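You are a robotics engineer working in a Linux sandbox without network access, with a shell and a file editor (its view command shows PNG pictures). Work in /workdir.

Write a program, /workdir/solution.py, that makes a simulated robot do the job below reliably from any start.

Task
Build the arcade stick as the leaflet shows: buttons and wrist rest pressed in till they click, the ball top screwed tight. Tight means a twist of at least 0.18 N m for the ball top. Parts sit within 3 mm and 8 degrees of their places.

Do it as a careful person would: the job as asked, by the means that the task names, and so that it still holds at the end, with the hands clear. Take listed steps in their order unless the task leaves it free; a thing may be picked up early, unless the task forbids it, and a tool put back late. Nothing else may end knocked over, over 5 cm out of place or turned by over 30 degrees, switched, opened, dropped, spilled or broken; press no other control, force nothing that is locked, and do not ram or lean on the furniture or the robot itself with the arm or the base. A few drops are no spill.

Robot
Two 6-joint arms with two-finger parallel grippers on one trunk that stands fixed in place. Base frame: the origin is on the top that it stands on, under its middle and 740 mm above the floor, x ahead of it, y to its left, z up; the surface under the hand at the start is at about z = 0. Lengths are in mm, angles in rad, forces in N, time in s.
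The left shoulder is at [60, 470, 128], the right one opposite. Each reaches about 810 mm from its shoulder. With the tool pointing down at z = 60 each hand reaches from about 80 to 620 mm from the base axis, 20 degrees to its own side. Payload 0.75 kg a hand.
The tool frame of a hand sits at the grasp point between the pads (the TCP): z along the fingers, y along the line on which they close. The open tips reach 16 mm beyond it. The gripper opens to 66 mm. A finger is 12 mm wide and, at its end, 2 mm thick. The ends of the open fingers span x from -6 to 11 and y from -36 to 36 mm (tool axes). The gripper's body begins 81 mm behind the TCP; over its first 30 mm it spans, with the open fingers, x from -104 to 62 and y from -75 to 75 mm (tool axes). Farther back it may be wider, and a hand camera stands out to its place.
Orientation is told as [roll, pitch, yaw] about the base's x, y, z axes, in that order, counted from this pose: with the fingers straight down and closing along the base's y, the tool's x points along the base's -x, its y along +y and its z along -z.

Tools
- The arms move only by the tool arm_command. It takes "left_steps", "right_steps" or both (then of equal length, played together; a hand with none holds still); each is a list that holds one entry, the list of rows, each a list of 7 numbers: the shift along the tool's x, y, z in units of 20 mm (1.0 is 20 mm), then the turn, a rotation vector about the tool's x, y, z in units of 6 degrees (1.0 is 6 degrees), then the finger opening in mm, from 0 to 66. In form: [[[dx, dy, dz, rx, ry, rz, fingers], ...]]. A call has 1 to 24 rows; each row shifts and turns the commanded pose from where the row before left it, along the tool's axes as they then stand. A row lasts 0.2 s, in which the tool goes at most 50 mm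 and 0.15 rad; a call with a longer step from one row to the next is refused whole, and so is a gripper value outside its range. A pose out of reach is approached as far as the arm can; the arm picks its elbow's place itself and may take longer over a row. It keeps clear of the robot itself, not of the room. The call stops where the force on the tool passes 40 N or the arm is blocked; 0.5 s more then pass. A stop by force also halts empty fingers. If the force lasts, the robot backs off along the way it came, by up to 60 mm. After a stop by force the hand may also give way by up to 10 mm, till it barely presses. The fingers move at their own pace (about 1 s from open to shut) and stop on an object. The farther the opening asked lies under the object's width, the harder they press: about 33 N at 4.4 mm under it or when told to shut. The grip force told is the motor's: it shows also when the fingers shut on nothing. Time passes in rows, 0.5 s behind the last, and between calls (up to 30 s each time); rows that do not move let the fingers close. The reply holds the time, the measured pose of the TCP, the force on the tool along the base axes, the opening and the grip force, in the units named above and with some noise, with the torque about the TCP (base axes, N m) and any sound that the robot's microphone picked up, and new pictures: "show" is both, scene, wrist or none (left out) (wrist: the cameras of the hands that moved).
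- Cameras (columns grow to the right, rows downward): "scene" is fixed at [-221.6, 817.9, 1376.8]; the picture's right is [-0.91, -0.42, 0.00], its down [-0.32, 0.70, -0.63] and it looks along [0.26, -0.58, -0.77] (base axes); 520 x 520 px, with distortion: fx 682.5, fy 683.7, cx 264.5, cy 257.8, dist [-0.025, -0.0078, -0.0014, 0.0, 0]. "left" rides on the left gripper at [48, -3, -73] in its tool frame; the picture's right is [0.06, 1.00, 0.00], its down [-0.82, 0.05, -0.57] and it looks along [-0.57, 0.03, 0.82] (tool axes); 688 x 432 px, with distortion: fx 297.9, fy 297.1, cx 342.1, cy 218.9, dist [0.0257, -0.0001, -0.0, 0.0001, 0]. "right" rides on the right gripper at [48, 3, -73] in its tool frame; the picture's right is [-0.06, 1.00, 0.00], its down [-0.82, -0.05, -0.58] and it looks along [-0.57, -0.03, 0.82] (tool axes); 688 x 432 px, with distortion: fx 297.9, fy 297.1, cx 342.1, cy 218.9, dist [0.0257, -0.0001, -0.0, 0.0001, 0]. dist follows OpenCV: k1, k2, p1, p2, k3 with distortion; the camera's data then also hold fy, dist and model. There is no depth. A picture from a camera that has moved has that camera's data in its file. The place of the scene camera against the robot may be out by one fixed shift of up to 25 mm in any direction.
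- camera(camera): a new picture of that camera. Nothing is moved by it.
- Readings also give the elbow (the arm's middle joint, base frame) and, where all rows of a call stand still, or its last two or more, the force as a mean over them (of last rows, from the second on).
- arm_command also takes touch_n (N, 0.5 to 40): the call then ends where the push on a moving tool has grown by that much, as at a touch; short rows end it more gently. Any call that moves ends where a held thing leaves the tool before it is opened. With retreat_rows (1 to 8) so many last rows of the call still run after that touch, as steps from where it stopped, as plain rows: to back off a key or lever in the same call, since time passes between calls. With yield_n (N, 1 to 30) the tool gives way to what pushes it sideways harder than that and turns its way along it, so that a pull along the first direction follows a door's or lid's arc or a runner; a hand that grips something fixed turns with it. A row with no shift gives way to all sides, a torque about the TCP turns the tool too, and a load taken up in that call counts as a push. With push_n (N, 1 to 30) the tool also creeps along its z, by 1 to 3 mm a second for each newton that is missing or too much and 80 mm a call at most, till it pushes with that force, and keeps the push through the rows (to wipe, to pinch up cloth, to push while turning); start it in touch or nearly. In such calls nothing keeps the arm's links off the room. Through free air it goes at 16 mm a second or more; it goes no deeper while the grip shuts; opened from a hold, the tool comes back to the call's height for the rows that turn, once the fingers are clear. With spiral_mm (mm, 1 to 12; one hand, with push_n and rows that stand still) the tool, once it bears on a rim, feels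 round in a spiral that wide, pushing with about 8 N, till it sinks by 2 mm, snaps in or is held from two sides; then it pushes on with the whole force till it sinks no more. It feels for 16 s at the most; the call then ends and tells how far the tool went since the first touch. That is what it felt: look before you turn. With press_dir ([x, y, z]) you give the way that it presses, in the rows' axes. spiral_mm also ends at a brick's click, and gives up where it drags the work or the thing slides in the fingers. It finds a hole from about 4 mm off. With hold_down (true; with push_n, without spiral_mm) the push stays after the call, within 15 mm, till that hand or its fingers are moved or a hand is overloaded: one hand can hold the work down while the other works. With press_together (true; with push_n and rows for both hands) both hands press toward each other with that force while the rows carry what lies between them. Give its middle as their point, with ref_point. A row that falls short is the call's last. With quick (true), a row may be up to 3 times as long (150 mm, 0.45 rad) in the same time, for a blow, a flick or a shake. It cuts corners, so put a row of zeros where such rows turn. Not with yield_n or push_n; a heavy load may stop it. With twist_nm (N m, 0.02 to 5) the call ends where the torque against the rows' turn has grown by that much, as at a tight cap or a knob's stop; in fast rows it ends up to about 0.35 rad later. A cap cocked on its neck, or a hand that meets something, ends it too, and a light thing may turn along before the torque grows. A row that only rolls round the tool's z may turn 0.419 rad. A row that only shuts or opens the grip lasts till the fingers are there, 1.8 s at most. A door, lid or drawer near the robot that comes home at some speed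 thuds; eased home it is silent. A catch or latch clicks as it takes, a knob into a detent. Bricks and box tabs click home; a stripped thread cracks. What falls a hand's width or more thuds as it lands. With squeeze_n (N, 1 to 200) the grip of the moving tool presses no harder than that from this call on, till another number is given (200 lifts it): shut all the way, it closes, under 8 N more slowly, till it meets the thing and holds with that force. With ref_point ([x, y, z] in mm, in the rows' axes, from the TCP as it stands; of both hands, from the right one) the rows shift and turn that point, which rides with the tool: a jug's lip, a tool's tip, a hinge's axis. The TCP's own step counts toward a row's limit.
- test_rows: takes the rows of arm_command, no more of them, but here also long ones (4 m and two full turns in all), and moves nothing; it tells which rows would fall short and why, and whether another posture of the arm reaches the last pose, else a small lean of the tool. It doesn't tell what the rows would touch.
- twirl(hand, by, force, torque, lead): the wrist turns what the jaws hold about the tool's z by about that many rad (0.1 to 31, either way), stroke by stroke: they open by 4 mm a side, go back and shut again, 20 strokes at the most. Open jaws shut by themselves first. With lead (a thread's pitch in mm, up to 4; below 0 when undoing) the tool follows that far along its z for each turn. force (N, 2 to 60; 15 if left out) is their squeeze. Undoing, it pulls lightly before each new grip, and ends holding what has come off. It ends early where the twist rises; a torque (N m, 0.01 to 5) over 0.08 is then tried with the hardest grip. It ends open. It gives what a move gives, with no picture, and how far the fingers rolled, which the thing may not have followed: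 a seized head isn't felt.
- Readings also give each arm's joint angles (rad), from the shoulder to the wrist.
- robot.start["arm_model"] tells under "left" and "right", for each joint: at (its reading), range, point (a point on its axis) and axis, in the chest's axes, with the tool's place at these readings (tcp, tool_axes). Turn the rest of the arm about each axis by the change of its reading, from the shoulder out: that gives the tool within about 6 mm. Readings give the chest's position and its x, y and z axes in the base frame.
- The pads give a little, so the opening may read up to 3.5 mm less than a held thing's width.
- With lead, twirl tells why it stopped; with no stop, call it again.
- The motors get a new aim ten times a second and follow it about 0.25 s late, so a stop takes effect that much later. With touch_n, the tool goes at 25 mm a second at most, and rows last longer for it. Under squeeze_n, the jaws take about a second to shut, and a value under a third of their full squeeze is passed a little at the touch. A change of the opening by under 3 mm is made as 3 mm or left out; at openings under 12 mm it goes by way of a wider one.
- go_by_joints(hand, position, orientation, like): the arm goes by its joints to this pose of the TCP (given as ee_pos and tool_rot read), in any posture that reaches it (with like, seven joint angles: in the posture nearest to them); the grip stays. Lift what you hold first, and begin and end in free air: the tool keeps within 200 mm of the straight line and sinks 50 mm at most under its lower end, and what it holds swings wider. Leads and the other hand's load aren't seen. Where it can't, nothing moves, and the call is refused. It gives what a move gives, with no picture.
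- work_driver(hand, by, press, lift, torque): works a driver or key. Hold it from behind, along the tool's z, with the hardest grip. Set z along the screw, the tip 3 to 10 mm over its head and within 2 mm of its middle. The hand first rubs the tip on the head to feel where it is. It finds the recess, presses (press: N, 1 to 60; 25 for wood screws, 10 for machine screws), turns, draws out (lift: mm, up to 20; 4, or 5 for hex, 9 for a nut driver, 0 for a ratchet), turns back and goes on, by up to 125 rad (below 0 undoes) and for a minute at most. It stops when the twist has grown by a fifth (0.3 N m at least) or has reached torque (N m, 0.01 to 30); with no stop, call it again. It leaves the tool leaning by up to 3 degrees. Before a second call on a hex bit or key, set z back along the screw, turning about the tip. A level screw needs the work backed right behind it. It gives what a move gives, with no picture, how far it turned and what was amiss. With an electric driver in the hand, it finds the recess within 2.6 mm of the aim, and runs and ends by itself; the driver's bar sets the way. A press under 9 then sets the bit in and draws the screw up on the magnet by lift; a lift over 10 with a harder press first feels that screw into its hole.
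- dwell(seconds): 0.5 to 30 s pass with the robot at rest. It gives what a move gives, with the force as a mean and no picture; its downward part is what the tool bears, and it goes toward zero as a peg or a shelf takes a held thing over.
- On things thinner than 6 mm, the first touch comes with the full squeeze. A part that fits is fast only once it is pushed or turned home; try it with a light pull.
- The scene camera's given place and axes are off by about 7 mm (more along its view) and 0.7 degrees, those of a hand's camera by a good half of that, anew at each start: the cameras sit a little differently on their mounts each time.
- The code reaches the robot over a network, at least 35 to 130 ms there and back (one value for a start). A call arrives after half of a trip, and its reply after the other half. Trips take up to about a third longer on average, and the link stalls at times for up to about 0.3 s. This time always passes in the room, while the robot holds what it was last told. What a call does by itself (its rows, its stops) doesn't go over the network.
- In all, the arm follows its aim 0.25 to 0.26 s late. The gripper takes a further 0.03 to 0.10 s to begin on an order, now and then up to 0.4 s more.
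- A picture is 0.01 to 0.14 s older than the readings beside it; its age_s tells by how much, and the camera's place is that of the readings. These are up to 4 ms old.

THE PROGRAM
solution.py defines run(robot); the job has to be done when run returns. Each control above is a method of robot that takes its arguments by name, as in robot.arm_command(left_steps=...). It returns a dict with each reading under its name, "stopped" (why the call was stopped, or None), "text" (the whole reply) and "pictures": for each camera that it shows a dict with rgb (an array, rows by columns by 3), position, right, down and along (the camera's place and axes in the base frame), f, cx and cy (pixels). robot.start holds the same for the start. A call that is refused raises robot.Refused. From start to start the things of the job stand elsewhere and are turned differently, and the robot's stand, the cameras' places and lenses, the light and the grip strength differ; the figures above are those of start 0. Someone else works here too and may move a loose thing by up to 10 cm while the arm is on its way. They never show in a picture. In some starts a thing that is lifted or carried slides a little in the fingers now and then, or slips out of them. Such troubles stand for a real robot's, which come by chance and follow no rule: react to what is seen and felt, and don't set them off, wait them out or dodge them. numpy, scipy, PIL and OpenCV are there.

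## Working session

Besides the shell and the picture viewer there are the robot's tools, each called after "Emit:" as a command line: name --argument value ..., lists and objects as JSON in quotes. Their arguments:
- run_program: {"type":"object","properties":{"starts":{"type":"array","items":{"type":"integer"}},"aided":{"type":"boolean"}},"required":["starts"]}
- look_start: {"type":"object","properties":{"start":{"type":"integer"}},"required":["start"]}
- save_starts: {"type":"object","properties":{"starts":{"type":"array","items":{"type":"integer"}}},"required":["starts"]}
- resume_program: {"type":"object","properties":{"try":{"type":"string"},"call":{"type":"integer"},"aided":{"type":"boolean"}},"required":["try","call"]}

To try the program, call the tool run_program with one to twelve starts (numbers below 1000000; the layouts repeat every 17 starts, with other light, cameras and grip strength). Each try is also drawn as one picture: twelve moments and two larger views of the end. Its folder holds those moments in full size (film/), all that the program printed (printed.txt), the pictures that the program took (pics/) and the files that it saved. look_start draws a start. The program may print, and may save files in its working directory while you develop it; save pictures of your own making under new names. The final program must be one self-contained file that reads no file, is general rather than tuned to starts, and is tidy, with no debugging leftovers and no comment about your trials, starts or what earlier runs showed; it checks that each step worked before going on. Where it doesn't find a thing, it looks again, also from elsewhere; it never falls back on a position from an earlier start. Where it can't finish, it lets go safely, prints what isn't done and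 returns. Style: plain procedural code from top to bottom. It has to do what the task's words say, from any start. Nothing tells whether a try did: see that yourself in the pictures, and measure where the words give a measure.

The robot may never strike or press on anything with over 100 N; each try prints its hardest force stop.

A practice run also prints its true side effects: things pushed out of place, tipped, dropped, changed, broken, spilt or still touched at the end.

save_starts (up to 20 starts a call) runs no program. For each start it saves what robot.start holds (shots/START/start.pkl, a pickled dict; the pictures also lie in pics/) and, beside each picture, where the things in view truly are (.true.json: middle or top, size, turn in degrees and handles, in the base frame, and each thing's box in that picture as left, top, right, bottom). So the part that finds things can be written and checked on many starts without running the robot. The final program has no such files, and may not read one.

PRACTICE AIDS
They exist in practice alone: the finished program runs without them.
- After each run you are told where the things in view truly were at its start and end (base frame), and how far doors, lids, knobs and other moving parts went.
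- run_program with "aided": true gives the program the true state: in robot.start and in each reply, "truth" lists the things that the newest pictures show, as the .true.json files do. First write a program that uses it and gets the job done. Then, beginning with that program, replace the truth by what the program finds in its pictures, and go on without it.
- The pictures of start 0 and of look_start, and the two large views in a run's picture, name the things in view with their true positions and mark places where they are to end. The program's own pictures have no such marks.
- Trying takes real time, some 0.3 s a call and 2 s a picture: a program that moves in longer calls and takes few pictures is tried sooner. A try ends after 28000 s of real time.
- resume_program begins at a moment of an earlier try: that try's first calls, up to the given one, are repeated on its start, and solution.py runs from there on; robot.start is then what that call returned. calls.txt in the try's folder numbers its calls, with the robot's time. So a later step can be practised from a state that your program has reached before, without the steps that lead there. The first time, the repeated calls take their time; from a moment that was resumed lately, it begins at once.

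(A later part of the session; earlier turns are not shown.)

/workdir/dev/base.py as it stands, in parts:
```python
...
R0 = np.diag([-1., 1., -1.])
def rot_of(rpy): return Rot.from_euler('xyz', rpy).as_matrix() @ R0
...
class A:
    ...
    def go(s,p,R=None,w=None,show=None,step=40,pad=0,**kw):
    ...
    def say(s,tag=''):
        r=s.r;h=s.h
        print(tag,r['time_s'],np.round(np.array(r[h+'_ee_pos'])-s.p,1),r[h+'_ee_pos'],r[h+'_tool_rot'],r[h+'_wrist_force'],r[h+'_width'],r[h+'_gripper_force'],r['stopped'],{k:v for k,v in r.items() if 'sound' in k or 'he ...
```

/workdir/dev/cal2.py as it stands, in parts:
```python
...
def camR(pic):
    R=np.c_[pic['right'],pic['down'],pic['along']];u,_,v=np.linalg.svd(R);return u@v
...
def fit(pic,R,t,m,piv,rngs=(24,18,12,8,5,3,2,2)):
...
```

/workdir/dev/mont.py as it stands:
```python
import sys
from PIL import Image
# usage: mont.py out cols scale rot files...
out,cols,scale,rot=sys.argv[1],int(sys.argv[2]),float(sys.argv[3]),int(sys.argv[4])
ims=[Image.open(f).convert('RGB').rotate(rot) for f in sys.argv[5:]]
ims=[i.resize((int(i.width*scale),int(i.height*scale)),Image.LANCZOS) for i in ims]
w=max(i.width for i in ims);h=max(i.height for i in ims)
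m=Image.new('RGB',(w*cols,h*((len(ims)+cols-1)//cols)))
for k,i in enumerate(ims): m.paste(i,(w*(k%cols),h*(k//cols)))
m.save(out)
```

Emit:
run_program --starts '[1,12]' --aided true

```text
start 1: the program ran to its end; ended at 151 s after 63 calls; force stops 0; side effects: none; picture: runs/006_start1/film.png
truly, at the start (base frame, mm): arcade stick case middle [267.0, -155.0, 44.0], turned -89.0 degrees; lever sleeve middle [319.0, -327.0, 13.0], turned 133.0 degrees; dust disc middle [294.0, -390.0, 28.0], turned -62.0 degrees; arcade button middle [128.0, 25.0, 12.0], turned 14.0 degrees; arcade button middle [416.0, 53.0, 12.0], turned -150.0 degrees; arcade button middle [369.0, 115.0, 12.0], turned 174.0 degrees; arcade button middle [203.0, 22.0, 12.0], turned 77.0 degrees; arcade button middle [307.0, 172.0, 12.0], turned 129.0 degrees; arcade button middle [272.0, 44.0, 12.0], turned 30.0 degrees; menu button middle [148.0, 138.0, 12.0], turned -100.0 degrees; menu button middle [470.0, 142.0, 12.0], turned -42.0 degrees; wrist rest middle [439.0, -151.0, 8.0], turned -103.0 degrees; ball top middle [449.0, -297.0, 16.0], turned -145.0 degrees; solid state drive middle [325.0, 232.0, 54.0], turned -90.0 degrees; solid state drive middle [325.0, 275.0, 54.0], turned -90.0 degrees; peg holder middle [294.0, -390.0, 17.0], turned -62.0 degrees
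truly, at the end (base frame, mm): arcade stick case middle [267.0, -155.0, 44.0], turned -89.0 degrees; lever sleeve middle [319.0, -327.0, 13.0], turned 133.0 degrees; dust disc middle [294.0, -390.0, 28.0], turned -62.0 degrees; arcade button middle [128.0, 25.0, 12.0], turned 14.0 degrees; arcade button middle [416.0, 53.0, 12.0], turned -150.0 degrees; arcade button middle [369.0, 115.0, 12.0], turned 174.0 degrees; arcade button middle [203.0, 22.0, 12.0], turned 77.0 degrees; arcade button middle [307.0, 172.0, 12.0], turned 129.0 degrees; arcade button middle [272.0, 44.0, 12.0], turned 30.0 degrees; menu button middle [148.0, 138.0, 12.0], turned -100.0 degrees; menu button middle [470.0, 142.0, 12.0], turned -42.0 degrees; wrist rest middle [439.0, -151.0, 8.0], turned -103.0 degrees; ball top middle [449.0, -297.0, 16.0], turned -145.0 degrees; memory bar middle [285.0, 405.0, 31.0], turned -90.0 degrees; memory bar middle [285.0, 365.0, 31.0], turned -90.0 degrees; thumb nut middle [277.0, 318.0, 29.0], turned -90.0 degrees

start 12: the program ran to its end; ended at 132 s after 63 calls; force stops 0; side effects: none; picture: runs/006_start12/film.png
truly, at the start (base frame, mm): arcade stick case middle [214.0, -133.0, 44.0], turned -110.0 degrees; lever sleeve middle [295.0, -423.0, 13.0], turned 45.0 degrees; dust disc middle [204.0, -365.0, 28.0], turned -92.0 degrees; arcade button middle [138.0, 101.0, 12.0], turned 125.0 degrees; arcade button middle [314.0, 135.0, 12.0], turned -2.0 degrees; arcade button middle [321.0, 73.0, 12.0], turned 63.0 degrees; arcade button middle [249.0, 99.0, 12.0], turned -46.0 degrees; arcade button middle [533.0, 80.0, 12.0], turned -12.0 degrees; arcade button middle [391.0, 142.0, 12.0], turned -168.0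 degrees; menu button middle [378.0, 68.0, 12.0], turned 156.0 degrees; menu button middle [439.0, -3.0, 12.0], turned 112.0 degrees; wrist rest middle [432.0, -155.0, 8.0], turned -106.0 degrees; ball top middle [433.0, -305.0, 16.0], turned 174.0 degrees; solid state drive middle [325.0, 232.0, 54.0], turned -90.0 degrees; solid state drive middle [325.0, 275.0, 54.0], turned -90.0 degrees; processor middle [240.0, 255.0, 28.0], turned -90.0 degrees
truly, at the end (base frame, mm): arcade stick case middle [214.0, -133.0, 44.0], turned -110.0 degrees; lever sleeve middle [295.0, -423.0, 13.0], turned 45.0 degrees; dust disc middle [204.0, -365.0, 28.0], turned -92.0 degrees; arcade button middle [138.0, 101.0, 12.0], turned 125.0 degrees; arcade button middle [314.0, 135.0, 12.0], turned -2.0 degrees; arcade button middle [321.0, 73.0, 12.0], turned 63.0 degrees; arcade button middle [249.0, 99.0, 12.0], turned -46.0 degrees; arcade button middle [533.0, 80.0, 12.0], turned -12.0 degrees; arcade button middle [391.0, 142.0, 12.0], turned -168.0 degrees; menu button middle [378.0, 68.0, 12.0], turned 156.0 degrees; menu button middle [439.0, -3.0, 12.0], turned 112.0 degrees; wrist rest middle [432.0, -155.0, 8.0], turned -106.0 degrees; ball top middle [433.0, -305.0, 16.0], turned 174.0 degrees; solid state drive middle [325.0, 275.0, 54.0], turned -90.0 degrees; thumb nut middle [277.0, 318.0, 29.0], turned -90.0 degrees; thumb nut middle [230.0, 318.0, 29.0], turned -90.0 degrees
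```

```bash
cd /workdir; cat > dev/cal3.py <<'EOF'
import sys; sys.path.insert(0,'dev')
from cal2 import *
M=np.array([14,-22,20,16,49,-8,54,30,86,-8,91,30,-45,67,-8,67,14.8,11.8,-78,8,38.8,40.9,-99.9,99.9,-81,-51.1,27.4,36.4,4,119.2,79.2,2.95])
for run in sys.argv[1:]:
    start,case,RL,LL=pickle.load(open(f'runs/{run}/log.pkl','rb'))
    c=np.array(case['centre']);c[2]=45;Rc=Rot.from_euler('z',case['yaw'],degrees=True).as_matrix()
    D={}
    for h,log in(('right',RL),('left',LL)):
        D[h]=[];last=np.zeros(3)
        for r in log:
            pic=r['pictures'][h];piv=Rc.T@(np.array(r[h+'_ee_pos'])-c)
            Rr,tr=Rc.T@camR(pic),Rc.T@(pic['position']-c)
            best=None
            for rv in [(0,0,0),(4,0,0),(-4,0,0),(0,4,0),(0,-4,0),(0,0,4),(0,0,-4)]:
                Dm=Rot.from_rotvec(last+np.radians(rv)).as_matrix()
                o=fit(pic,Dm@Rr,piv+Dm@(tr-piv),M,piv)
                if best is None or o[4].sum()>best[4].sum(): best=o
                if best[4].sum()>300: break
            n=best[4].sum();print(n,end=' ')
            if n>230:
                last=Rot.from_matrix(best[0]@Rr.T).as_rotvec()
                D[h].append(dict(R=Rc@best[0],t=Rc@best[1]+c,Rr=camR(pic),tr=pic['position'],q=np.array(r[h+'_joint angles']),p=np.array(r[h+'_ee_pos']),rpy=r[h+'_tool_rot'],n=n,F=r[h+'_wrist_force']))
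        print()
    pickle.dump((start['arm_model'],c,D),open(f'/tmp/{run}.pkl','wb'))
EOF
(python3 dev/cal3.py 006_start1 & python3 dev/cal3.py 006_start12; wait)
cat > dev/cal4.py <<'EOF'
import sys; sys.path.insert(0,'dev')
from cal2 import *
np.set_printoptions(linewidth=200,suppress=True)
J=[0,1,3,4,5,6]
def fk(m,q):
    R=np.eye(3);t=np.zeros(3);ax=[];pt=[]
    for j in J:
        a=np.array(m['axis'][j]);a/=np.linalg.norm(a);p=np.array(m['point'][j])+[0,0,128]
        ax.append(R@a);pt.append(R@p+t)
        Q=Rot.from_rotvec(a*(q[j]-m['at'][j])).as_matrix()
        t=t+R@(p-Q@p);R=R@Q
    return R,t,np.array(ax),np.array(pt)
if __name__=='__main__':
  for run in ['006_start1','006_start12']:
    am,c,D=pickle.load(open(f'/tmp/{run}.pkl','rb'))
    for h in D:
        m=am[h];print(run,h,len(D[h]))
        e=[fk(m,d['q'])[0]@(np.array(m['tcp'])+[0,0,128])+fk(m,d['q'])[1]-d['p'] for d in D[h]];print('fk err',np.mean(e,0).round(2),np.std(e,0).round(2))
        def res(x,dqf):
            o=[]
            for d in D[h]:
                q=d['q'].copy();R0_,t0,ax,pt=fk(m,q);q[J]+=dqf(x[10:],d,ax,pt);R1,t1,_,_=fk(m,q)
                E=R1@R0_.T; R=E@d['Rr'];t=E@(d['tr']-t0)+t1
                t=t+R@x[:3];R=R@Rot.from_rotvec(x[3:6]/57.3).as_matrix()
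                W=Rot.from_rotvec([0,0,x[9]/57.3]).as_matrix()
                Rm=W@d['R'];tm=W@(d['t']-c)+c+x[6:9]
                dr=Rot.from_matrix(Rm@R.T).as_rotvec(degrees=True)
                o.append(np.r_[(tm+Rm[:,2]*90)-(t+R[:,2]*90),dr*3])
            return np.array(o)
        def grav(d,ax,pt):
            com=[(pt[1]+pt[2])/2,(pt[2]+pt[4])/2,pt[5]];ms=[1,1,1];tau=np.zeros(6)
            for j in range(6):
                for k,(cm,mm) in enumerate(zip(com,ms)):
                    if j<=[1,3,5][k]: tau[j]+=ax[j]@np.cross(cm-pt[j],[0,0,-mm])/300
            return tau
        for name,n,f in[('off',6,lambda x,d,ax,pt:x/57.3),('off+grav',12,lambda x,d,ax,pt:(x[:6]+x[6:]*grav(d,ax,pt))/57.3),('off+lin',12,lambda x,d,ax,pt:(x[:6]+x[6:]*d['q'][J])/57.3)]:
            r=least_squares(lambda x:np.r_[res(x,f).ravel(),x[:3]/10,x[3:6],x[6:8],x[8]/10,x[9],x[10:]/20],np.zeros(10+n))
            e=res(r.x,f);print(name,e.std(0).round(2),'cam',r.x[:6].round(1),'case',r.x[6:10].round(1),r.x[10:].round(2))
EOF
python3 dev/cal4.py
```

```text
412 377 318 419 337 376 396 338 375 450 427 401 361 380 356 362 382 341 401 326 364 348 341 388 382 389 320 309 396 414 400 362 360 370 399 330 
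377 386 426 401 409 387 336 352 349 300 321 290 313 312 319 248 331 368 380 361 253 319 367 362 
382 428 371 361 332 316 389 334 347 358 376 322 335 386 412 345 384 379 314 350 316 407 351 357 369 373 392 351 343 360 315 381 340 356 368 360 
429 262 408 412 417 263 428 432 391 468 439 444 395 401 410 267 476 412 474 296 456 438 275 425 
006_start1 right 36
fk err [0.05 0.08 0.09] [0.23 0.18 0.32]
off [0.18 0.22 0.22 0.16 0.21 0.12] cam [ 2.5  1.1 -5.3 -0.3 -0.1 -0.1] case [0.5 0.7 3.2 0.2] [ 0.87 -0.2   0.54 -1.24 -1.7  -2.46]
off+grav [0.19 0.22 0.19 0.16 0.2  0.12] cam [ 2.4  0.9 -5.1 -0.3 -0.1 -0.1] case [0.3 0.4 3.5 0.3] [ 0.88 -0.43  0.86 -1.24 -1.62 -2.48 -0.    0.07 -0.22  0.66  0.36  0.  ]
off+lin [0.18 0.23 0.18 0.16 0.2  0.12] cam [ 2.5  0.7 -4.6 -0.3 -0.1 -0.1] case [0.2 0.3 3.2 0.3] [ 0.74 -0.34  0.5  -1.24 -1.45 -2.47  0.14  0.26  0.03 -0.22 -0.1   0.01]
006_start1 left 24
fk err [0.06 0.08 0.04] [0.25 0.23 0.41]
off [0.69 1.26 3.04 2.04 0.72 0.25] cam [ 0.9 -0.1  3.6 -0.3 -0.2 -0.1] case [-0.4  1.3 14.  -0.2] [-1.45 -1.78  1.58  4.68 -0.23 -0.38]
off+grav [0.59 1.1  2.52 1.54 0.57 0.21] cam [ 0.5  0.1  4.  -0.2 -0.1 -0. ] case [ 0.5 -1.5 12.  -0.3] [ -1.52  -0.49 -12.59   4.8   -0.04  -0.55   0.    -0.16   8.91  -0.31  -5.75   0.  ]
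off+lin [0.57 1.12 2.8  1.61 0.7  0.33] cam [ 0.7 -1.4  7.1 -0.4 -0.2 -0.1] case [ 0.4 -1.   9.8 -0.3] [-2.5  -0.4   0.84  4.7   1.98 -0.57  0.85 -1.33 -0.15  0.16 -1.08  0.12]
006_start12 right 36
fk err [0.04 0.03 0.16] [0.22 0.21 0.28]
off [0.23 0.26 0.27 0.15 0.27 0.1 ] cam [ 2.7  1.8 -0.4 -0.1 -0.  -0.1] case [ 0.1 -0.2  3.8  1.3] [ 1.42  0.34  0.1  -1.97 -1.56  1.49]
off+grav [0.24 0.26 0.27 0.14 0.26 0.11] cam [ 2.6  1.9 -0.6 -0.1 -0.  -0.1] case [ 0.1 -0.2  4.1  1.3] [ 1.42  0.34  0.33 -1.97 -1.55  1.49  0.   -0.01 -0.16  0.14 -0.17  0.  ]
off+lin [0.23 0.28 0.27 0.15 0.25 0.1 ] cam [ 2.6  1.7 -0.2 -0.1 -0.  -0.1] case [ 0.1 -0.2  3.4  1.3] [ 1.42  0.34 -0.02 -1.97 -1.7   1.49  0.01  0.06  0.08 -0.09  0.08 -0.01]
006_start12 left 24
fk err [ 0.12 -0.01  0.04] [0.32 0.2  0.35]
off [0.35 0.37 0.54 0.42 0.29 0.22] cam [ 3.9 -0.3 -1.7 -0.3 -0.2 -0.2] case [ 0.2 -1.2  3.9  0.7] [-0.84 -0.15  0.25  1.81  0.73  0.07]
off+grav [0.37 0.3  0.35 0.47 0.27 0.2 ] cam [ 4.   0.3 -2.3 -0.3 -0.2 -0.2] case [ 0.1 -0.6  6.6  0.6] [-0.84 -0.99 -1.83  1.85  0.93  0.01 -0.    0.2   1.38 -0.8  -0.87  0.  ]
off+lin [0.36 0.28 0.45 0.39 0.24 0.2 ] cam [ 4.  -0.1 -1.5 -0.3 -0.2 -0.1] case [ 0.1 -0.7  6.3  0.6] [-1.05 -0.5  -0.27  1.9   1.47  0.02  0.15  0.39  0.25  0.26 -0.2   0.06]
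```

```bash
cd /workdir; cat > dev/cal5.py <<'EOF'
import sys; sys.path.insert(0,'dev')
from cal4 import *
for run,h,cam,cs in [('006_start1','left',[0.9,0,3.6,-.3,-.2,-.1],[.4,.5,3.5,.25]),('006_start12','left',[3.9,-.3,-1.7,-.3,-.2,-.2],[.1,-.2,3.8,1.3]),('006_start12','right',[2.7,1.8,-.4,-.1,0,-.1],[.1,-.2,3.8,1.3])]:
    am,c,D=pickle.load(open(f'/tmp/{run}.pkl','rb'));m=am[h];x=np.r_[cam,cs];print(run,h)
    qp=D[h][0]['q']
    for d in D[h][:24]:
        def res(dq):
            q=d['q'].copy();R0_,t0,ax,pt=fk(m,q);q[J]+=dq/57.3;R1,t1,_,_=fk(m,q)
            E=R1@R0_.T; R=E@d['Rr'];t=E@(d['tr']-t0)+t1
            t=t+R@x[:3];R=R@Rot.from_rotvec(x[3:6]/57.3).as_matrix()
            W=Rot.from_rotvec([0,0,x[9]/57.3]).as_matrix()
            Rm=W@d['R'];tm=W@(d['t']-c)+c+x[6:9]
            return np.r_[tm-t,Rot.from_matrix(Rm@R.T).as_rotvec(degrees=True)*3]
        r=least_squares(res,np.zeros(6));_,_,ax,pt=fk(m,d['q'])
        Rt=Rot.from_euler('xyz',d['rpy']).as_matrix()@R0;com=d['p']+Rt@[-15,0,-120]
        tau=[ax[j]@np.cross(com-pt[j],[0,0,-1]) for j in (3,4,5)]
        print(r.x.round(1),'tau',np.round(tau),'dq',np.sign(d['q']-qp)[J].astype(int),d['n']);qp=d['q']
EOF
python3 dev/cal5.py
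```

```text
006_start1 left
[-1.3 -5.8  9.8  4.5 -6.3 -0.1] tau [ 9. 11. -0.] dq [0 0 0 0 0 0] 429
[-1.3 -1.2  3.5  4.6 -1.6  0.1] tau [14. 13. -0.] dq [-1 -1  1 -1 -1  1] 262
[-1.3 -1.2  2.7  4.7 -1.8  0.1] tau [-0. 15. -0.] dq [-1 -1  1  1 -1 -1] 408
[-1.3 -5.7  9.   5.1 -6.1  1.2] tau [18. -1. -3.] dq [ 1  1 -1 -1  1  1] 412
[-1.5 -3.2  6.7  4.6 -3.6 -1. ] tau [-16.  16.   3.] dq [-1 -1  1  1 -1 -1] 417
[-1.5 -1.3  2.9  4.8 -1.7 -0.3] tau [ 2. 15.  1.] dq [ 1 -1  1 -1 -1  1] 263
[-1.2 -1.2  2.6  4.6 -1.6  0.1] tau [ 5. 14.  0.] dq [ 1 -1  1 -1  1  1] 428
[-1.3 -1.   2.2  4.7 -1.4 -0.2] tau [-12.  19.   3.] dq [-1 -1  1  1 -1 -1] 432
[-1.3 -0.9  2.2  4.7 -1.4  0.1] tau [ 1. 16.  1.] dq [ 1 -1  1 -1 -1  1] 391
[-1.5 -2.2  4.5  4.8 -2.8 -0.3] tau [-15.  12.   0.] dq [-1  1 -1  1  1 -1] 468
[-1.5 -1.9  4.   4.8 -2.6 -0.3] tau [-12.  15.   0.] dq [ 0  1  1  0 -1  1] 439
[-1.4 -1.9  3.8  4.6 -2.3 -0.2] tau [-5. 15.  1.] dq [ 1 -1 -1 -1  1  1] 444
[-1.3 -1.   2.4  4.4 -1.5  0.6] tau [20. 14. -4.] dq [ 1 -1  1 -1 -1  1] 395
[-1.3 -1.4  3.   4.6 -1.8  0. ] tau [ 4. 15.  1.] dq [-1  1 -1  1  1  1] 401
[-1.3 -1.   2.3  4.7 -1.6 -0. ] tau [-4. 16.  1.] dq [-1 -1  1  1 -1 -1] 410
[-1.5 -1.9  4.2  4.8 -2.4 -1.1] tau [-13.  -2.   1.] dq [-1  1 -1  1  1  1] 267
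[-1.4 -1.3  2.7  4.8 -1.7 -0.4] tau [-20.  14.   4.] dq [-1 -1  1 -1 -1 -1] 476
[-1.4 -1.5  3.3  4.7 -2.  -0.1] tau [-3. 18.  1.] dq [ 1  1 -1 -1  1  1] 412
[-1.4 -1.7  3.3  4.7 -2.2  0. ] tau [-10.  13.   0.] dq [-1 -1  1 -1  1 -1] 474
[-1.5 -1.7  3.8  4.7 -2.3 -0.3] tau [ 9. 11.  1.] dq [ 1  1 -1  0 -1  1] 296
[-1.5 -2.   4.   4.7 -2.5 -0.3] tau [-15.  11.   1.] dq [-1 -1  1  1  1 -1] 456
[-1.5 -2.9  6.1  4.7 -3.5 -0.4] tau [-12.  15.   0.] dq [ 1  1 -1 -1  1  1] 438
[-1.5 -1.   2.5  4.9 -1.5  0.1] tau [28.  9.  1.] dq [ 1 -1  1 -1 -1  1] 275
[-1.3 -3.8  7.9  5.1 -4.   0.7] tau [10. -9. -2.] dq [-1  1 -1 -1  1 -1] 425
006_start12 left
[-0.7 -0.8  1.5  1.8 -0.1  0.5] tau [-15.  16.   3.] dq [0 0 0 0 0 0] 377
[-0.7 -3.   6.2  1.7 -2.5  0.6] tau [ 2. 15.  0.] dq [ 1  1 -1 -1  1  1] 386
[-0.8 -0.7  1.4  1.9  0.1  0.8] tau [-4. 11. -0.] dq [-1 -1  1 -1 -1 -1] 426
[-0.8 -2.   4.   1.8 -1.3  0.7] tau [ 5. 12. -0.] dq [ 1  1 -1  1  1  1] 401
[-0.8 -3.2  6.5  1.8 -2.6  0.6] tau [ 3. 14. -0.] dq [-1  1 -1  1  1 -1] 409
[-0.8 -2.8  5.7  1.8 -2.3  0.6] tau [ 3. 12. -0.] dq [ 0  1  1  0 -1 -1] 387
[-0.7  1.  -2.   1.9  2.2  0.8] tau [23. -2. -4.] dq [ 1 -1  1 -1  1  1] 336
[-0.8  1.2 -2.4  1.9  2.1  0.8] tau [13.  9. -1.] dq [-1  1 -1  1  1  1] 352
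[-0.8  0.1 -0.1  2.   0.9  0.9] tau [ 6.  1. -0.] dq [ 1 -1  1  1 -1  1] 349
[-0.7  0.1 -0.2  1.9  1.2  0.9] tau [29.  7. -4.] dq [ 1 -1  1 -1 -1 -1] 300
[-0.9 -0.1  0.2  1.9  0.8  0.6] tau [19.  2. -2.] dq [-1  1 -1  1  1  1] 321
[-0.6  0.  -0.2  1.8  1.3  0.9] tau [10. 10. -2.] dq [-1 -1  1  1 -1 -1] 290
[-0.8 -0.6  1.2  1.9  0.2  0.8] tau [24.  8. -1.] dq [ 1  1 -1 -1  1  1] 313
[-0.9 -2.6  5.1  2.1 -1.9  1. ] tau [23.  4. -1.] dq [ 1  1 -1 -1  1  1] 312
[-0.6 -0.3  0.4  1.8  1.1  0.9] tau [13. 17. -3.] dq [-1 -1  1 -1 -1 -1] 319
[-0.4 -0.2  0.   1.7  1.4  1.1] tau [13. 16. -3.] dq [ 1 -1  1 -1  1 -1] 248
[-0.7 -0.1  0.2  1.8  0.9  0.8] tau [23. 16. -3.] dq [ 1  1 -1  1  1  1] 331
[-0.6 -0.2  0.4  1.7  0.9  0.9] tau [36.  4. -6.] dq [ 1 -1 -1 -1  1 -1] 368
[-0.8 -0.4  0.7  2.   0.6  0.6] tau [-1. 11. -1.] dq [-1  1 -1  1 -1 -1] 380
[-0.7 -0.2  0.3  1.8  1.   0.8] tau [15. 16. -3.] dq [ 1 -1  1 -1 -1  1] 361
[-0.8 -0.2  0.3  2.   0.9  0.7] tau [19.  9. -0.] dq [-1  1 -1  1 -1  1] 253
[-0.7  0.3 -0.4  1.7  1.2  0.9] tau [31.  7. -1.] dq [ 1  1 -1 -1  1  1] 319
[-0.7 -0.2  0.4  1.8  0.9  0.9] tau [17. 17. -3.] dq [-1 -1  1  1 -1 -1] 367
[-0.6 -0.5  0.8  1.9  0.5  0.8] tau [-4. 18.  0.] dq [-1 -1  1  1 -1 -1] 362
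006_start12 right
[ 1.5  0.2  0.2 -2.1 -1.7  1.5] tau [-18.  -4.  -1.] dq [0 0 0 0 0 0] 412
[ 1.3  0.4 -0.  -1.9 -1.5  1.4] tau [-10.   9.   0.] dq [ 1 -1  1 -1 -1 -1] 377
[ 1.5  0.3  0.2 -2.  -1.6  1.6] tau [ 9. 13. -0.] dq [ 1 -1  1 -1  1  1] 318
[ 1.4  0.4 -0.  -1.9 -1.5  1.5] tau [-10.  -6.   2.] dq [-1  1 -1  1  1 -1] 419
[ 1.4  0.4  0.1 -2.  -1.5  1.5] tau [13. 13. -3.] dq [ 1 -1  1 -1 -1  1] 337
[ 1.5  0.4  0.  -2.  -1.6  1.6] tau [-6. 12. -0.] dq [-1 -1 -1  1  1 -1] 376
[ 1.3  0.3  0.2 -1.9 -1.6  1.4] tau [21. 13. -4.] dq [ 1 -1  1 -1 -1  1] 396
[ 1.4  0.3  0.1 -2.  -1.6  1.5] tau [-6. 14. -0.] dq [-1  1 -1  1 -1 -1] 338
[ 1.5  0.3  0.1 -2.1 -1.6  1.6] tau [-6. 13. -0.] dq [-1 -1  1  1  1  1] 375
[ 1.4  0.3  0.2 -2.  -1.6  1.5] tau [-4.  5.  1.] dq [ 1  1 -1  1  1  1] 450
[ 1.4  0.3  0.2 -1.9 -1.6  1.5] tau [ 4. 13. -0.] dq [ 1 -1  1 -1 -1  1] 427
[ 1.3  0.4  0.1 -1.9 -1.6  1.4] tau [-3. 14. -0.] dq [-1  1  1 -1 -1 -1] 401
[ 1.5  0.3  0.  -2.  -1.6  1.6] tau [-10.  13.   2.] dq [-1  1 -1  1  1  1] 361
[ 1.6  0.3  0.1 -2.1 -1.6  1.7] tau [ 1. 15. -0.] dq [ 1 -1  1 -1  1  1] 380
[ 1.3  0.3  0.1 -1.8 -1.6  1.3] tau [ 8.  7. -1.] dq [ 1  1 -1 -1 -1  1] 356
[ 1.4  0.3  0.  -2.  -1.6  1.6] tau [-13. -27.   0.] dq [-1  1 -1  1  1  1] 362
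[ 1.4  0.3  0.2 -2.  -1.6  1.5] tau [23. -7. -4.] dq [ 1 -1  1 -1 -1  1] 382
[ 1.4  0.3  0.1 -2.  -1.6  1.5] tau [ 2. 14. -0.] dq [-1 -1  1  1 -1 -1] 341
[ 1.6  0.4 -0.2 -2.1 -1.3  1.7] tau [-16.   3.   2.] dq [-1 -1  1  1  1 -1] 401
[ 1.5  0.3  0.2 -2.2 -1.6  1.7] tau [15. -2. -0.] dq [ 1  1 -1 -1 -1  1] 326
[ 1.3  0.4  0.1 -1.9 -1.6  1.3] tau [-5. 13. -0.] dq [-1 -1  1 -1 -1 -1] 364
[ 1.4  0.3  0.2 -1.9 -1.6  1.4] tau [ 2.  9. -0.] dq [ 1  1 -1  1  1  1] 348
[ 1.5  0.3  0.1 -2.1 -1.6  1.6] tau [ 12. -20.  -3.] dq [-1  1 -1  1  1  1] 341
[ 1.5  0.2  0.2 -2.  -1.7  1.6] tau [ 7. 14. -0.] dq [ 1 -1  1 -1 -1 -1] 388
```

```bash
cd /workdir; cat > dev/cal6.py <<'EOF'
import sys; sys.path.insert(0,'dev')
from cal4 import *
for run,h in [('006_start1','left'),('006_start12','left')]:
    am,c,D=pickle.load(open(f'/tmp/{run}.pkl','rb'));m=am[h];print(run,h)
    def res(x):
        o=[]
        for d in D[h]:
            q=d['q'].copy();R0_,t0,ax,pt=fk(m,q);q[J]+=x[10:]/57.3;R1,t1,_,_=fk(m,q)
            E=R1@R0_.T; R=E@d['Rr'];t=E@(d['tr']-t0)+t1
            t=t+R@x[:3];R=R@Rot.from_rotvec(x[3:6]/57.3).as_matrix()
            W=Rot.from_rotvec([0,0,x[9]/57.3]).as_matrix()
            Rm=W@d['R'];tm=W@(d['t']-c)+c+x[6:9]
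            o.append(np.r_[(tm+Rm[:,2]*90)-(t+R[:,2]*90),Rot.from_matrix(Rm@R.T).as_rotvec(degrees=True)*3])
        return np.array(o)
    r=least_squares(lambda x:np.r_[res(x).ravel(),x[:3]/10,x[3:6],x[6:8],(x[8]-3.5),x[9],x[10:]/20],np.zeros(16),loss='cauchy',f_scale=.5)
    print(r.x.round(2))
    for e,d in zip(res(r.x),D[h]): print(e.round(1),d['q'][J].round(2),d['F'])
EOF
python3 dev/cal6.py
```

```text
006_start1 left
[ 0.07 -1.63  7.3  -0.26  0.06  0.05  0.03 -6.56  3.61 -0.42 -1.41  0.08 -0.15  4.97 -0.19 -0.61]
[ 0.5 -4.1 10.8 -6.  -2.1  0.9] [ 1.29  0.88  0.29 -0.01  1.98  0.68] [-0.4, 3.4, -0.6]
[-1.7  2.7 -4.8  2.5  0.3 -0.2] [ 1.25  0.44  1.09 -0.05  1.59  0.75] [1.0, -2.2, 0.1]
[-0.1 -0.1 -0.3  0.1 -0.   0.1] [ 1.12  0.44  1.22 -0.01  1.48 -0.05] [1.1, -3.0, 0.5]
[ 0.2 -5.8 13.4 -8.1 -2.8  0.9] [ 1.29  0.92  0.34 -0.2   2.08  0.26] [-0.9, 2.2, -0.7]
[ 0.1 -0.1  0.3  0.1  0.3  0. ] [ 1.03  0.83  0.54  0.19  1.76 -0.08] [0.1, -0.4, 1.2]
[ 0.4 -0.2  0.4 -0.   0.2 -0.2] [1.09 0.63 0.99 0.04 1.52 0.34] [3.5, -7.0, 1.0]
[-0.8 -0.   0.1  0.3 -0.2 -0.1] [1.31 0.51 1.   0.03 1.61 0.54] [0.4, -2.0, -2.2]
[ 0.2  0.1  0.3  0.1  0.  -0.1] [1.13 0.36 1.27 0.21 1.45 0.23] [2.3, -5.7, 0.0]
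[-0.1  0.1 -0.2  0.1  0.1 -0. ] [1.2  0.36 1.35 0.04 1.41 0.29] [1.6, -3.1, 1.6]
[ 0.  -0.2 -0.3 -0.2  0.2  0.1] [ 0.99  0.55  0.92  0.05  1.66 -0.85] [-2.8, 5.8, -2.0]
[ 0.2  0.1 -0.3 -0.4 -0.  -0. ] [ 0.99  0.56  1.    0.05  1.55 -0.62] [0.5, -1.3, 1.3]
[-0.2  0.1  0.2  0.  -0.1 -0.2] [ 1.11  0.54  0.92  0.04  1.68 -0.11] [0.6, -1.5, -0.9]
[-0.2  0.1 -0.2  0.3 -0.5  0.1] [ 1.24  0.48  1.26 -0.25  1.41  0.07] [1.9, -6.0, 0.3]
[-0.6  0.1 -0.   0.2 -0.2  0.1] [1.23 0.53 0.98 0.04 1.6  0.52] [-2.8, 6.0, -2.3]
[ 0.3 -0.1 -0.3 -0.  -0.1 -0.1] [1.12 0.37 1.37 0.06 1.39 0.01] [2.8, -5.7, 1.0]
[-0.2 -0.1 -0.4 -0.3 -0.  -0.2] [1.1  0.68 0.83 0.32 1.74 1.13] [-2.7, 7.0, -1.6]
[ 0.1 -0.   0.2 -0.1  0.2 -0.3] [ 1.05  0.44  1.2   0.24  1.51 -0.09] [2.7, -5.0, 0.4]
[-0.4 -0.   0.1  0.   0.1 -0. ] [1.12 0.59 0.98 0.04 1.54 0.02] [-3.1, 6.0, -2.4]
[ 0.3 -0.5  0.5 -0.3 -0.2  0.4] [ 1.08  0.47  1.07  0.04  1.6  -0.53] [2.3, -4.8, 0.0]
[-0.   0.2 -0.4 -0.2 -0.5 -0.1] [1.2  0.68 0.84 0.04 1.58 1.01] [-2.8, 6.7, -1.6]
[ 0.1  0.3  0.1 -0.2 -0.  -0. ] [ 0.99  0.49  1.02  0.08  1.65 -0.66] [2.6, -4.5, 0.4]
[-0.1  0.2  0.1 -0.   0.1  0.1] [ 1.05  0.76  0.67  0.05  1.69 -0.55] [-3.5, 6.6, -2.0]
[ 0.1  0.  -0.1 -0.4 -0.1  0. ] [ 1.39  0.59  1.02 -0.16  1.45  1.33] [0.1, 1.2, -0.7]
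[-0.6 -0.1  0.   0.9  0.2  0.4] [ 1.25  0.78  0.49 -0.2   2.17 -0.27] [-2.3, 6.8, -3.1]
006_start12 left
[ 3.76 -0.31 -1.28 -0.26 -0.17 -0.15  0.02 -1.48  3.5   0.62 -0.83 -0.17  0.33  1.84  0.65  0.05]
[-0.1  0.3 -0.4 -0.4  0.1 -0.4] [1.25 0.62 0.88 0.19 1.63 0.07] [-2.6, 6.9, -1.0]
[-0.1 -0.4 -0.8 -0.6 -0.3 -0.2] [1.31 1.   0.24 0.   1.9  0.14] [-0.6, 1.8, -0.3]
[ 0.  -0.3 -0.1 -0.3  0.2  0. ] [ 1.29  0.75  0.61 -0.02  1.81 -0.4 ] [1.2, -6.6, -0.5]
[-0.   0.  -0.2 -0.6 -0.1 -0.1] [ 1.33  0.94  0.32 -0.    1.9   0.35] [-0.4, -3.7, 1.2]
[-0.  -0.1 -0.5 -0.6 -0.2 -0.2] [ 1.32  0.97  0.24 -0.    1.95  0.23] [-0.9, 1.5, 0.5]
[ 0.   0.  -0.8 -0.6 -0.2 -0.2] [ 1.32  0.97  0.28 -0.    1.92  0.23] [1.2, -4.1, 0.0]
[-0.8 -0.5  0.8  0.7 -0.2  0.6] [ 1.56  0.76  0.56 -0.2   1.99  0.61] [0.4, -1.8, -0.7]
[-0.1 -0.5  0.1  0.2  0.1  0.1] [ 1.41  0.95  0.24 -0.07  2.    0.63] [-0.4, 2.7, 0.2]
[-0.2  0.  -0.1  0.2  0.2  0.2] [1.5  0.81 0.45 0.08 1.97 1.03] [0.9, -5.4, 0.5]
[-0.1 -0.2  0.2  0.2 -0.1  0.5] [ 1.54  0.59  1.01 -0.28  1.61  0.49] [0.4, -7.8, 1.5]
[ 0.7 -0.2  0.1 -0.2 -0.  -0.2] [ 1.47  0.98  0.23 -0.13  2.03  0.89] [0.3, 0.2, 0.8]
[-0.2 -0.1  1.1  0.6 -0.1  0.1] [ 1.46  0.48  1.05 -0.12  1.67  0.07] [0.8, -5.4, 1.5]
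[ 0.2  0.9 -0.2 -0.7  0.  -0. ] [ 1.52  0.69  0.69 -0.15  1.75  1.14] [-0.4, 7.1, -2.1]
[ 0.4  0.9 -0.  -0.9  0.2 -0.2] [ 1.53  0.9   0.25 -0.15  1.99  1.25] [0.1, 2.2, -0.4]
[0.5 0.3 1.  0.3 0.1 0.1] [ 1.34  0.21  1.47 -0.23  1.4  -0.36] [1.0, -5.0, 1.9]
[-0.3  0.3  1.7  0.5 -0.3  0.3] [ 1.45  0.18  1.5  -0.24  1.43 -0.39] [1.4, -4.6, 0.6]
[ 0.   0.  -0.2 -0.  -0.1  0. ] [ 1.52  0.55  1.09 -0.23  1.48  0.37] [-0.2, 6.2, -1.0]
[-0.   0.3  0.1 -0.5 -0.5 -0. ] [ 1.6   0.48  1.06 -0.54  1.72 -0.42] [-0.1, -6.4, 0.6]
[ 0.9  0.1  0.1 -0.   0.7 -0.2] [ 1.34  0.49  0.96 -0.1   1.7  -0.64] [-1.2, 5.2, -2.0]
[ 0.2 -0.1  0.4  0.1  0.1  0. ] [ 1.42  0.44  1.14 -0.23  1.53 -0.19] [0.7, -6.8, 1.1]
[0.2 0.2 0.6 0.1 0.6 0.1] [ 1.4   0.48  1.12 -0.08  1.52  1.08] [0.1, 1.1, 0.8]
[-0.3  0.1 -0.2  0.2 -0.4  0.4] [ 1.61  0.63  0.78 -0.24  1.72  1.11] [1.1, 7.4, -3.1]
[ 0.1 -0.2  0.3 -0.   0.1  0.1] [ 1.4   0.49  1.14 -0.23  1.48 -0.14] [0.8, -7.5, 1.6]
[-0.1  0.1 -0.1 -0.   0.3 -0.2] [ 1.25  0.36  1.4   0.02  1.35 -0.17] [2.0, -4.5, 0.5]
```

```bash
cd /workdir; python3 - <<'EOF'
import pickle,numpy as np
start,case,RL,LL=pickle.load(open('runs/006_start1/log.pkl','rb'))
for r in LL[:6]+LL[-2:]: print(r['time_s'],r['pictures']['left']['age_s'],r['left_ee_pos'],r['left_joint angles'],r['stopped'],[l for l in r['text'].split('\n') if not l.startswith(('left_','right_','chest','time'))])
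print([r['pictures']['right']['age_s'] for r in RL])
EOF
sed -n 38,44p runs/006_start1/calls.txt | cut -c1-400; python3 dev/mont.py /tmp/m.png 2 0.7 180 $(ls runs/006_start1/pics/*left.png | sed -n 2,5p)
```

```text
101.2 0.073 [211.8, -52.8, 190.5] [1.29, 0.881, 0.0, 0.29, -0.007, 1.977, 0.675] None ['left hand out of reach, approached as far as the arm can: row 11 (row 11: the arm is stretched; short by 8.0 mm and 0.017 rad)', "left joints allow a turn about the tool's z of: [3.665, -2.269]"]
102.6 0.085 [224.2, 11.5, 184.2] [1.248, 0.445, 0.0, 1.089, -0.052, 1.587, 0.749] None ["left joints allow a turn about the tool's z of: [3.665, -2.269]"]
104.7 0.094 [270.4, 37.4, 148.3] [1.121, 0.442, 0.0, 1.215, -0.007, 1.485, -0.054] None ["left joints allow a turn about the tool's z of: [2.967, -2.967]"]
106.1 0.07 [235.2, -20.3, 162.2] [1.293, 0.92, 0.0, 0.339, -0.199, 2.084, 0.262] None ['left hand out of reach, approached as far as the arm can: row 4 (row 4: the arm is stretched; short by 15.0 mm and 0.07 rad)', "left joints allow a turn about the tool's z of: [3.316, -2.793]"]
108.0 0.079 [314.3, -26.1, 150.7] [1.03, 0.829, 0.0, 0.541, 0.192, 1.765, -0.08] None ["left joints allow a turn about the tool's z of: [2.967, -3.142]"]
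109.6 0.078 [293.4, -1.5, 121.8] [1.094, 0.63, 0.0, 0.988, 0.045, 1.517, 0.339] None ["left joints allow a turn about the tool's z of: [3.316, -2.618]"]
144.5 0.083 [186.5, -47.3, 133.3] [1.393, 0.593, 0.0, 1.023, -0.164, 1.452, 1.33] None ["left joints allow a turn about the tool's z of: [4.363, -1.571]"]
148.1 0.095 [240.3, 24.5, 202.7] [1.255, 0.775, 0.0, 0.49, -0.202, 2.171, -0.267] None ["left joints allow a turn about the tool's z of: [2.793, -3.316]"]
[0.07, 0.079, 0.098, 0.098, 0.099, 0.084, 0.071, 0.069, 0.088, 0.067, 0.068, 0.087, 0.086, 0.099, 0.077, 0.088, 0.089, 0.084, 0.076, 0.077, 0.075, 0.083, 0.068, 0.079, 0.078, 0.078, 0.074, 0.075, 0.084, 0.093, 0.089, 0.091, 0.071, 0.089, 0.088, 0.074]
38 98.4 s arm_command
39 101.2 s arm_command
40 102.6 s arm_command
41 104.7 s arm_command
42 106.1 s arm_command
43 108.0 s arm_command
44 109.6 s arm_command
```

View /tmp/m.png

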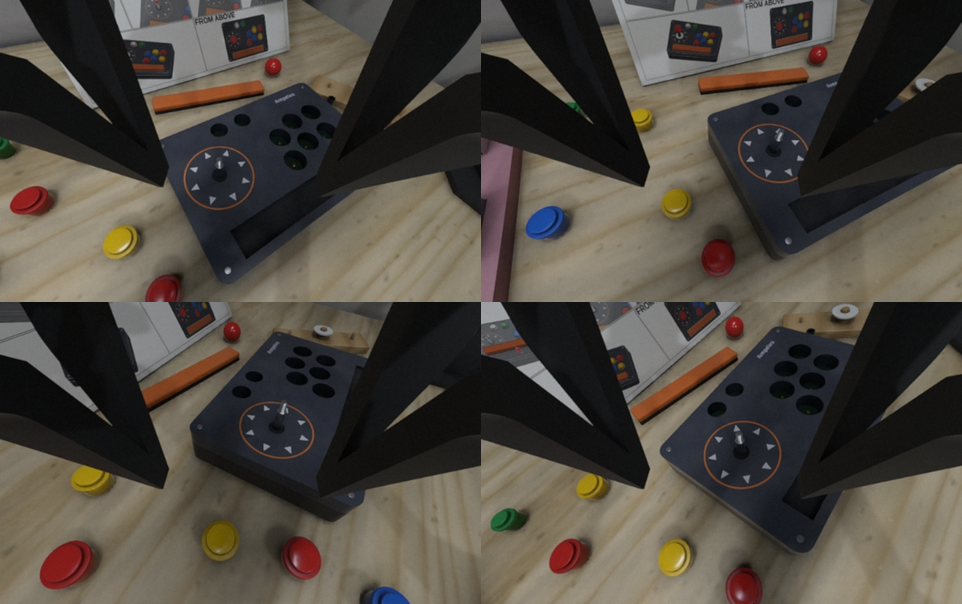

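```bash
cd /workdir
cat > dev/t4.py <<'EOF'
def run(robot):
    L=A(robot,'left');R=A(robot,'right');log=[]
    def rec(tag): log.append((tag,R.p.copy(),R.R.copy(),{k:v for k,v in R.r.items() if k not in('pictures','truth')}))
    L.go([300,330,260],R0)
    r=robot.go_by_joints(hand='right',position=[300,-300,200],orientation=[0,0,0]);R.r=r;R.p=np.array([300,-300,200.]);R.R=R0;rec('gbj');print(r['text'])
    rng=np.random.default_rng(2)
    for i in range(14):
        p=np.array([rng.uniform(180,400),rng.uniform(-350,-50),rng.uniform(110,160)]);Rm=rot_of([0,0,rng.uniform(-.5,2)])
        R.go(p,Rm,pad=1);rec('big')
        R.go(p,Rm,pad=3);rec('still')
        for k in range(6):
            R.go(R.p+rng.normal(0,4,3),Rot.from_rotvec(rng.normal(0,.015,3)).as_matrix()@R.R,pad=1);rec('small')
    R.go([330,-520,100],R0,pad=1);rec('big')
    R.go([330,-520,40],R0,w=0,pad=5);rec('big')
    R.go([330,-520,0],R0,touch_n=3,step=5);rec('touch');print(R.r['text'])
    R.go(R.p,pad=3);rec('still');R.say()
    R.go(R.p+[0,0,60],pad=3);rec('up');R.say()
    R.go(R.p+[0,0,-70],push_n=10);rec('push');print(R.r['text'])
    R.go(R.p,pad=3);rec('still');R.say()
    R.go(R.p+[0,0,100],pad=3);rec('up');R.say()
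    r=robot.go_by_joints(hand='right',position=[300,-400,150],orientation=[0,0,1]);R.r=r;R.p=np.array([300,-400,150.]);R.R=rot_of([0,0,1]);rec('gbj');R.say()
    R.go(R.p,pad=3);rec('still');R.say()
    print(robot.test_rows(right_steps=[[[-20,0,0,0,0,0,0]]])['text'])
    pickle.dump((robot.start['arm_model'],log),open('log.pkl','wb'))
    print('\n'*1500)
EOF
cat dev/base.py dev/t4.py > solution.py
```

```text
(no output)
```

Emit:
run_program --starts '[1]' --aided true

```text
start 1: the program ran to its end; ended at 165 s after 125 calls; force stops 1, the hardest at 52 N; side effects: none; picture: runs/007_start1/film.png
truly, at the start (base frame, mm): arcade stick case middle [267.0, -155.0, 44.0], turned -89.0 degrees; lever sleeve middle [319.0, -327.0, 13.0], turned 133.0 degrees; dust disc middle [294.0, -390.0, 28.0], turned -62.0 degrees; arcade button middle [128.0, 25.0, 12.0], turned 14.0 degrees; arcade button middle [416.0, 53.0, 12.0], turned -150.0 degrees; arcade button middle [369.0, 115.0, 12.0], turned 174.0 degrees; arcade button middle [203.0, 22.0, 12.0], turned 77.0 degrees; arcade button middle [307.0, 172.0, 12.0], turned 129.0 degrees; arcade button middle [272.0, 44.0, 12.0], turned 30.0 degrees; menu button middle [148.0, 138.0, 12.0], turned -100.0 degrees; menu button middle [470.0, 142.0, 12.0], turned -42.0 degrees; wrist rest middle [439.0, -151.0, 8.0], turned -103.0 degrees; ball top middle [449.0, -297.0, 16.0], turned -145.0 degrees; solid state drive middle [325.0, 232.0, 54.0], turned -90.0 degrees; solid state drive middle [325.0, 275.0, 54.0], turned -90.0 degrees; peg holder middle [294.0, -390.0, 17.0], turned -62.0 degrees
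truly, at the end (base frame, mm): arcade stick case middle [267.0, -155.0, 44.0], turned -89.0 degrees; lever sleeve middle [319.0, -327.0, 13.0], turned 133.0 degrees; dust disc middle [294.0, -390.0, 28.0], turned -62.0 degrees; arcade button middle [128.0, 25.0, 12.0], turned 14.0 degrees; arcade button middle [416.0, 53.0, 12.0], turned -150.0 degrees; arcade button middle [369.0, 115.0, 12.0], turned 174.0 degrees; arcade button middle [203.0, 22.0, 12.0], turned 77.0 degrees; arcade button middle [307.0, 172.0, 12.0], turned 129.0 degrees; arcade button middle [272.0, 44.0, 12.0], turned 30.0 degrees; menu button middle [148.0, 138.0, 12.0], turned -100.0 degrees; menu button middle [470.0, 142.0, 12.0], turned -42.0 degrees; wrist rest middle [439.0, -151.0, 8.0], turned -103.0 degrees; ball top middle [449.0, -297.0, 16.0], turned -145.0 degrees; peg holder middle [294.0, -390.0, 17.0], turned -62.0 degrees; solid state drive middle [325.0, 275.0, 54.0], turned -90.0 degrees; thumb nut middle [277.0, 318.0, 29.0], turned -90.0 degrees
0.9, 428.0]
right joints allow a turn about the tool's z of: [3.142, -2.793]
chest position: [0.0, 0.1, 128.0]
chest axes: [[1.0, 0.0, 0.0], [0.0, 1.0, 0.0], [0.0, 0.0, 1.0]]
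stops so far: 1, the hardest at 52 N
stopped in row 2 (right hand): the force on the tool passed its limit at 52 N (the readings are from after the stop); the commanded pose is now the measured one
 160.6 [ 0.   0.  26.3] [330.0, -520.0, 16.3] [0.001, -0.002, 0.009] [-1.8, 0.1, -0.6] 0.0 0.0 None 
 162.4 [-3.8  0.5 19.3] [326.2, -519.5, 109.3] [0.005, 0.017, 0.009] [1.0, -0.5, -2.1] 0.0 0.0 None 
 163.7 [-2.8 -2.2 -8.4] [297.2, -402.2, 141.6] [0.021, 0.023, 0.991] [0.4, -0.6, -2.4] 0.0 0.1 None 
 165.2 [-2.9 -1.4 -7.7] [297.1, -401.4, 142.3] [0.019, 0.021, 0.995] [1.0, 0.4, -1.7] 0.0 0.0 None 
right hand would fall short: row 1 (row 1: the arm is stretched; short by 49.0 mm and 0.0 rad; no clear posture reaches the last pose from here; it does with the tool turned by [0.436, -0.279, 0.0] rad about the base axes)
```

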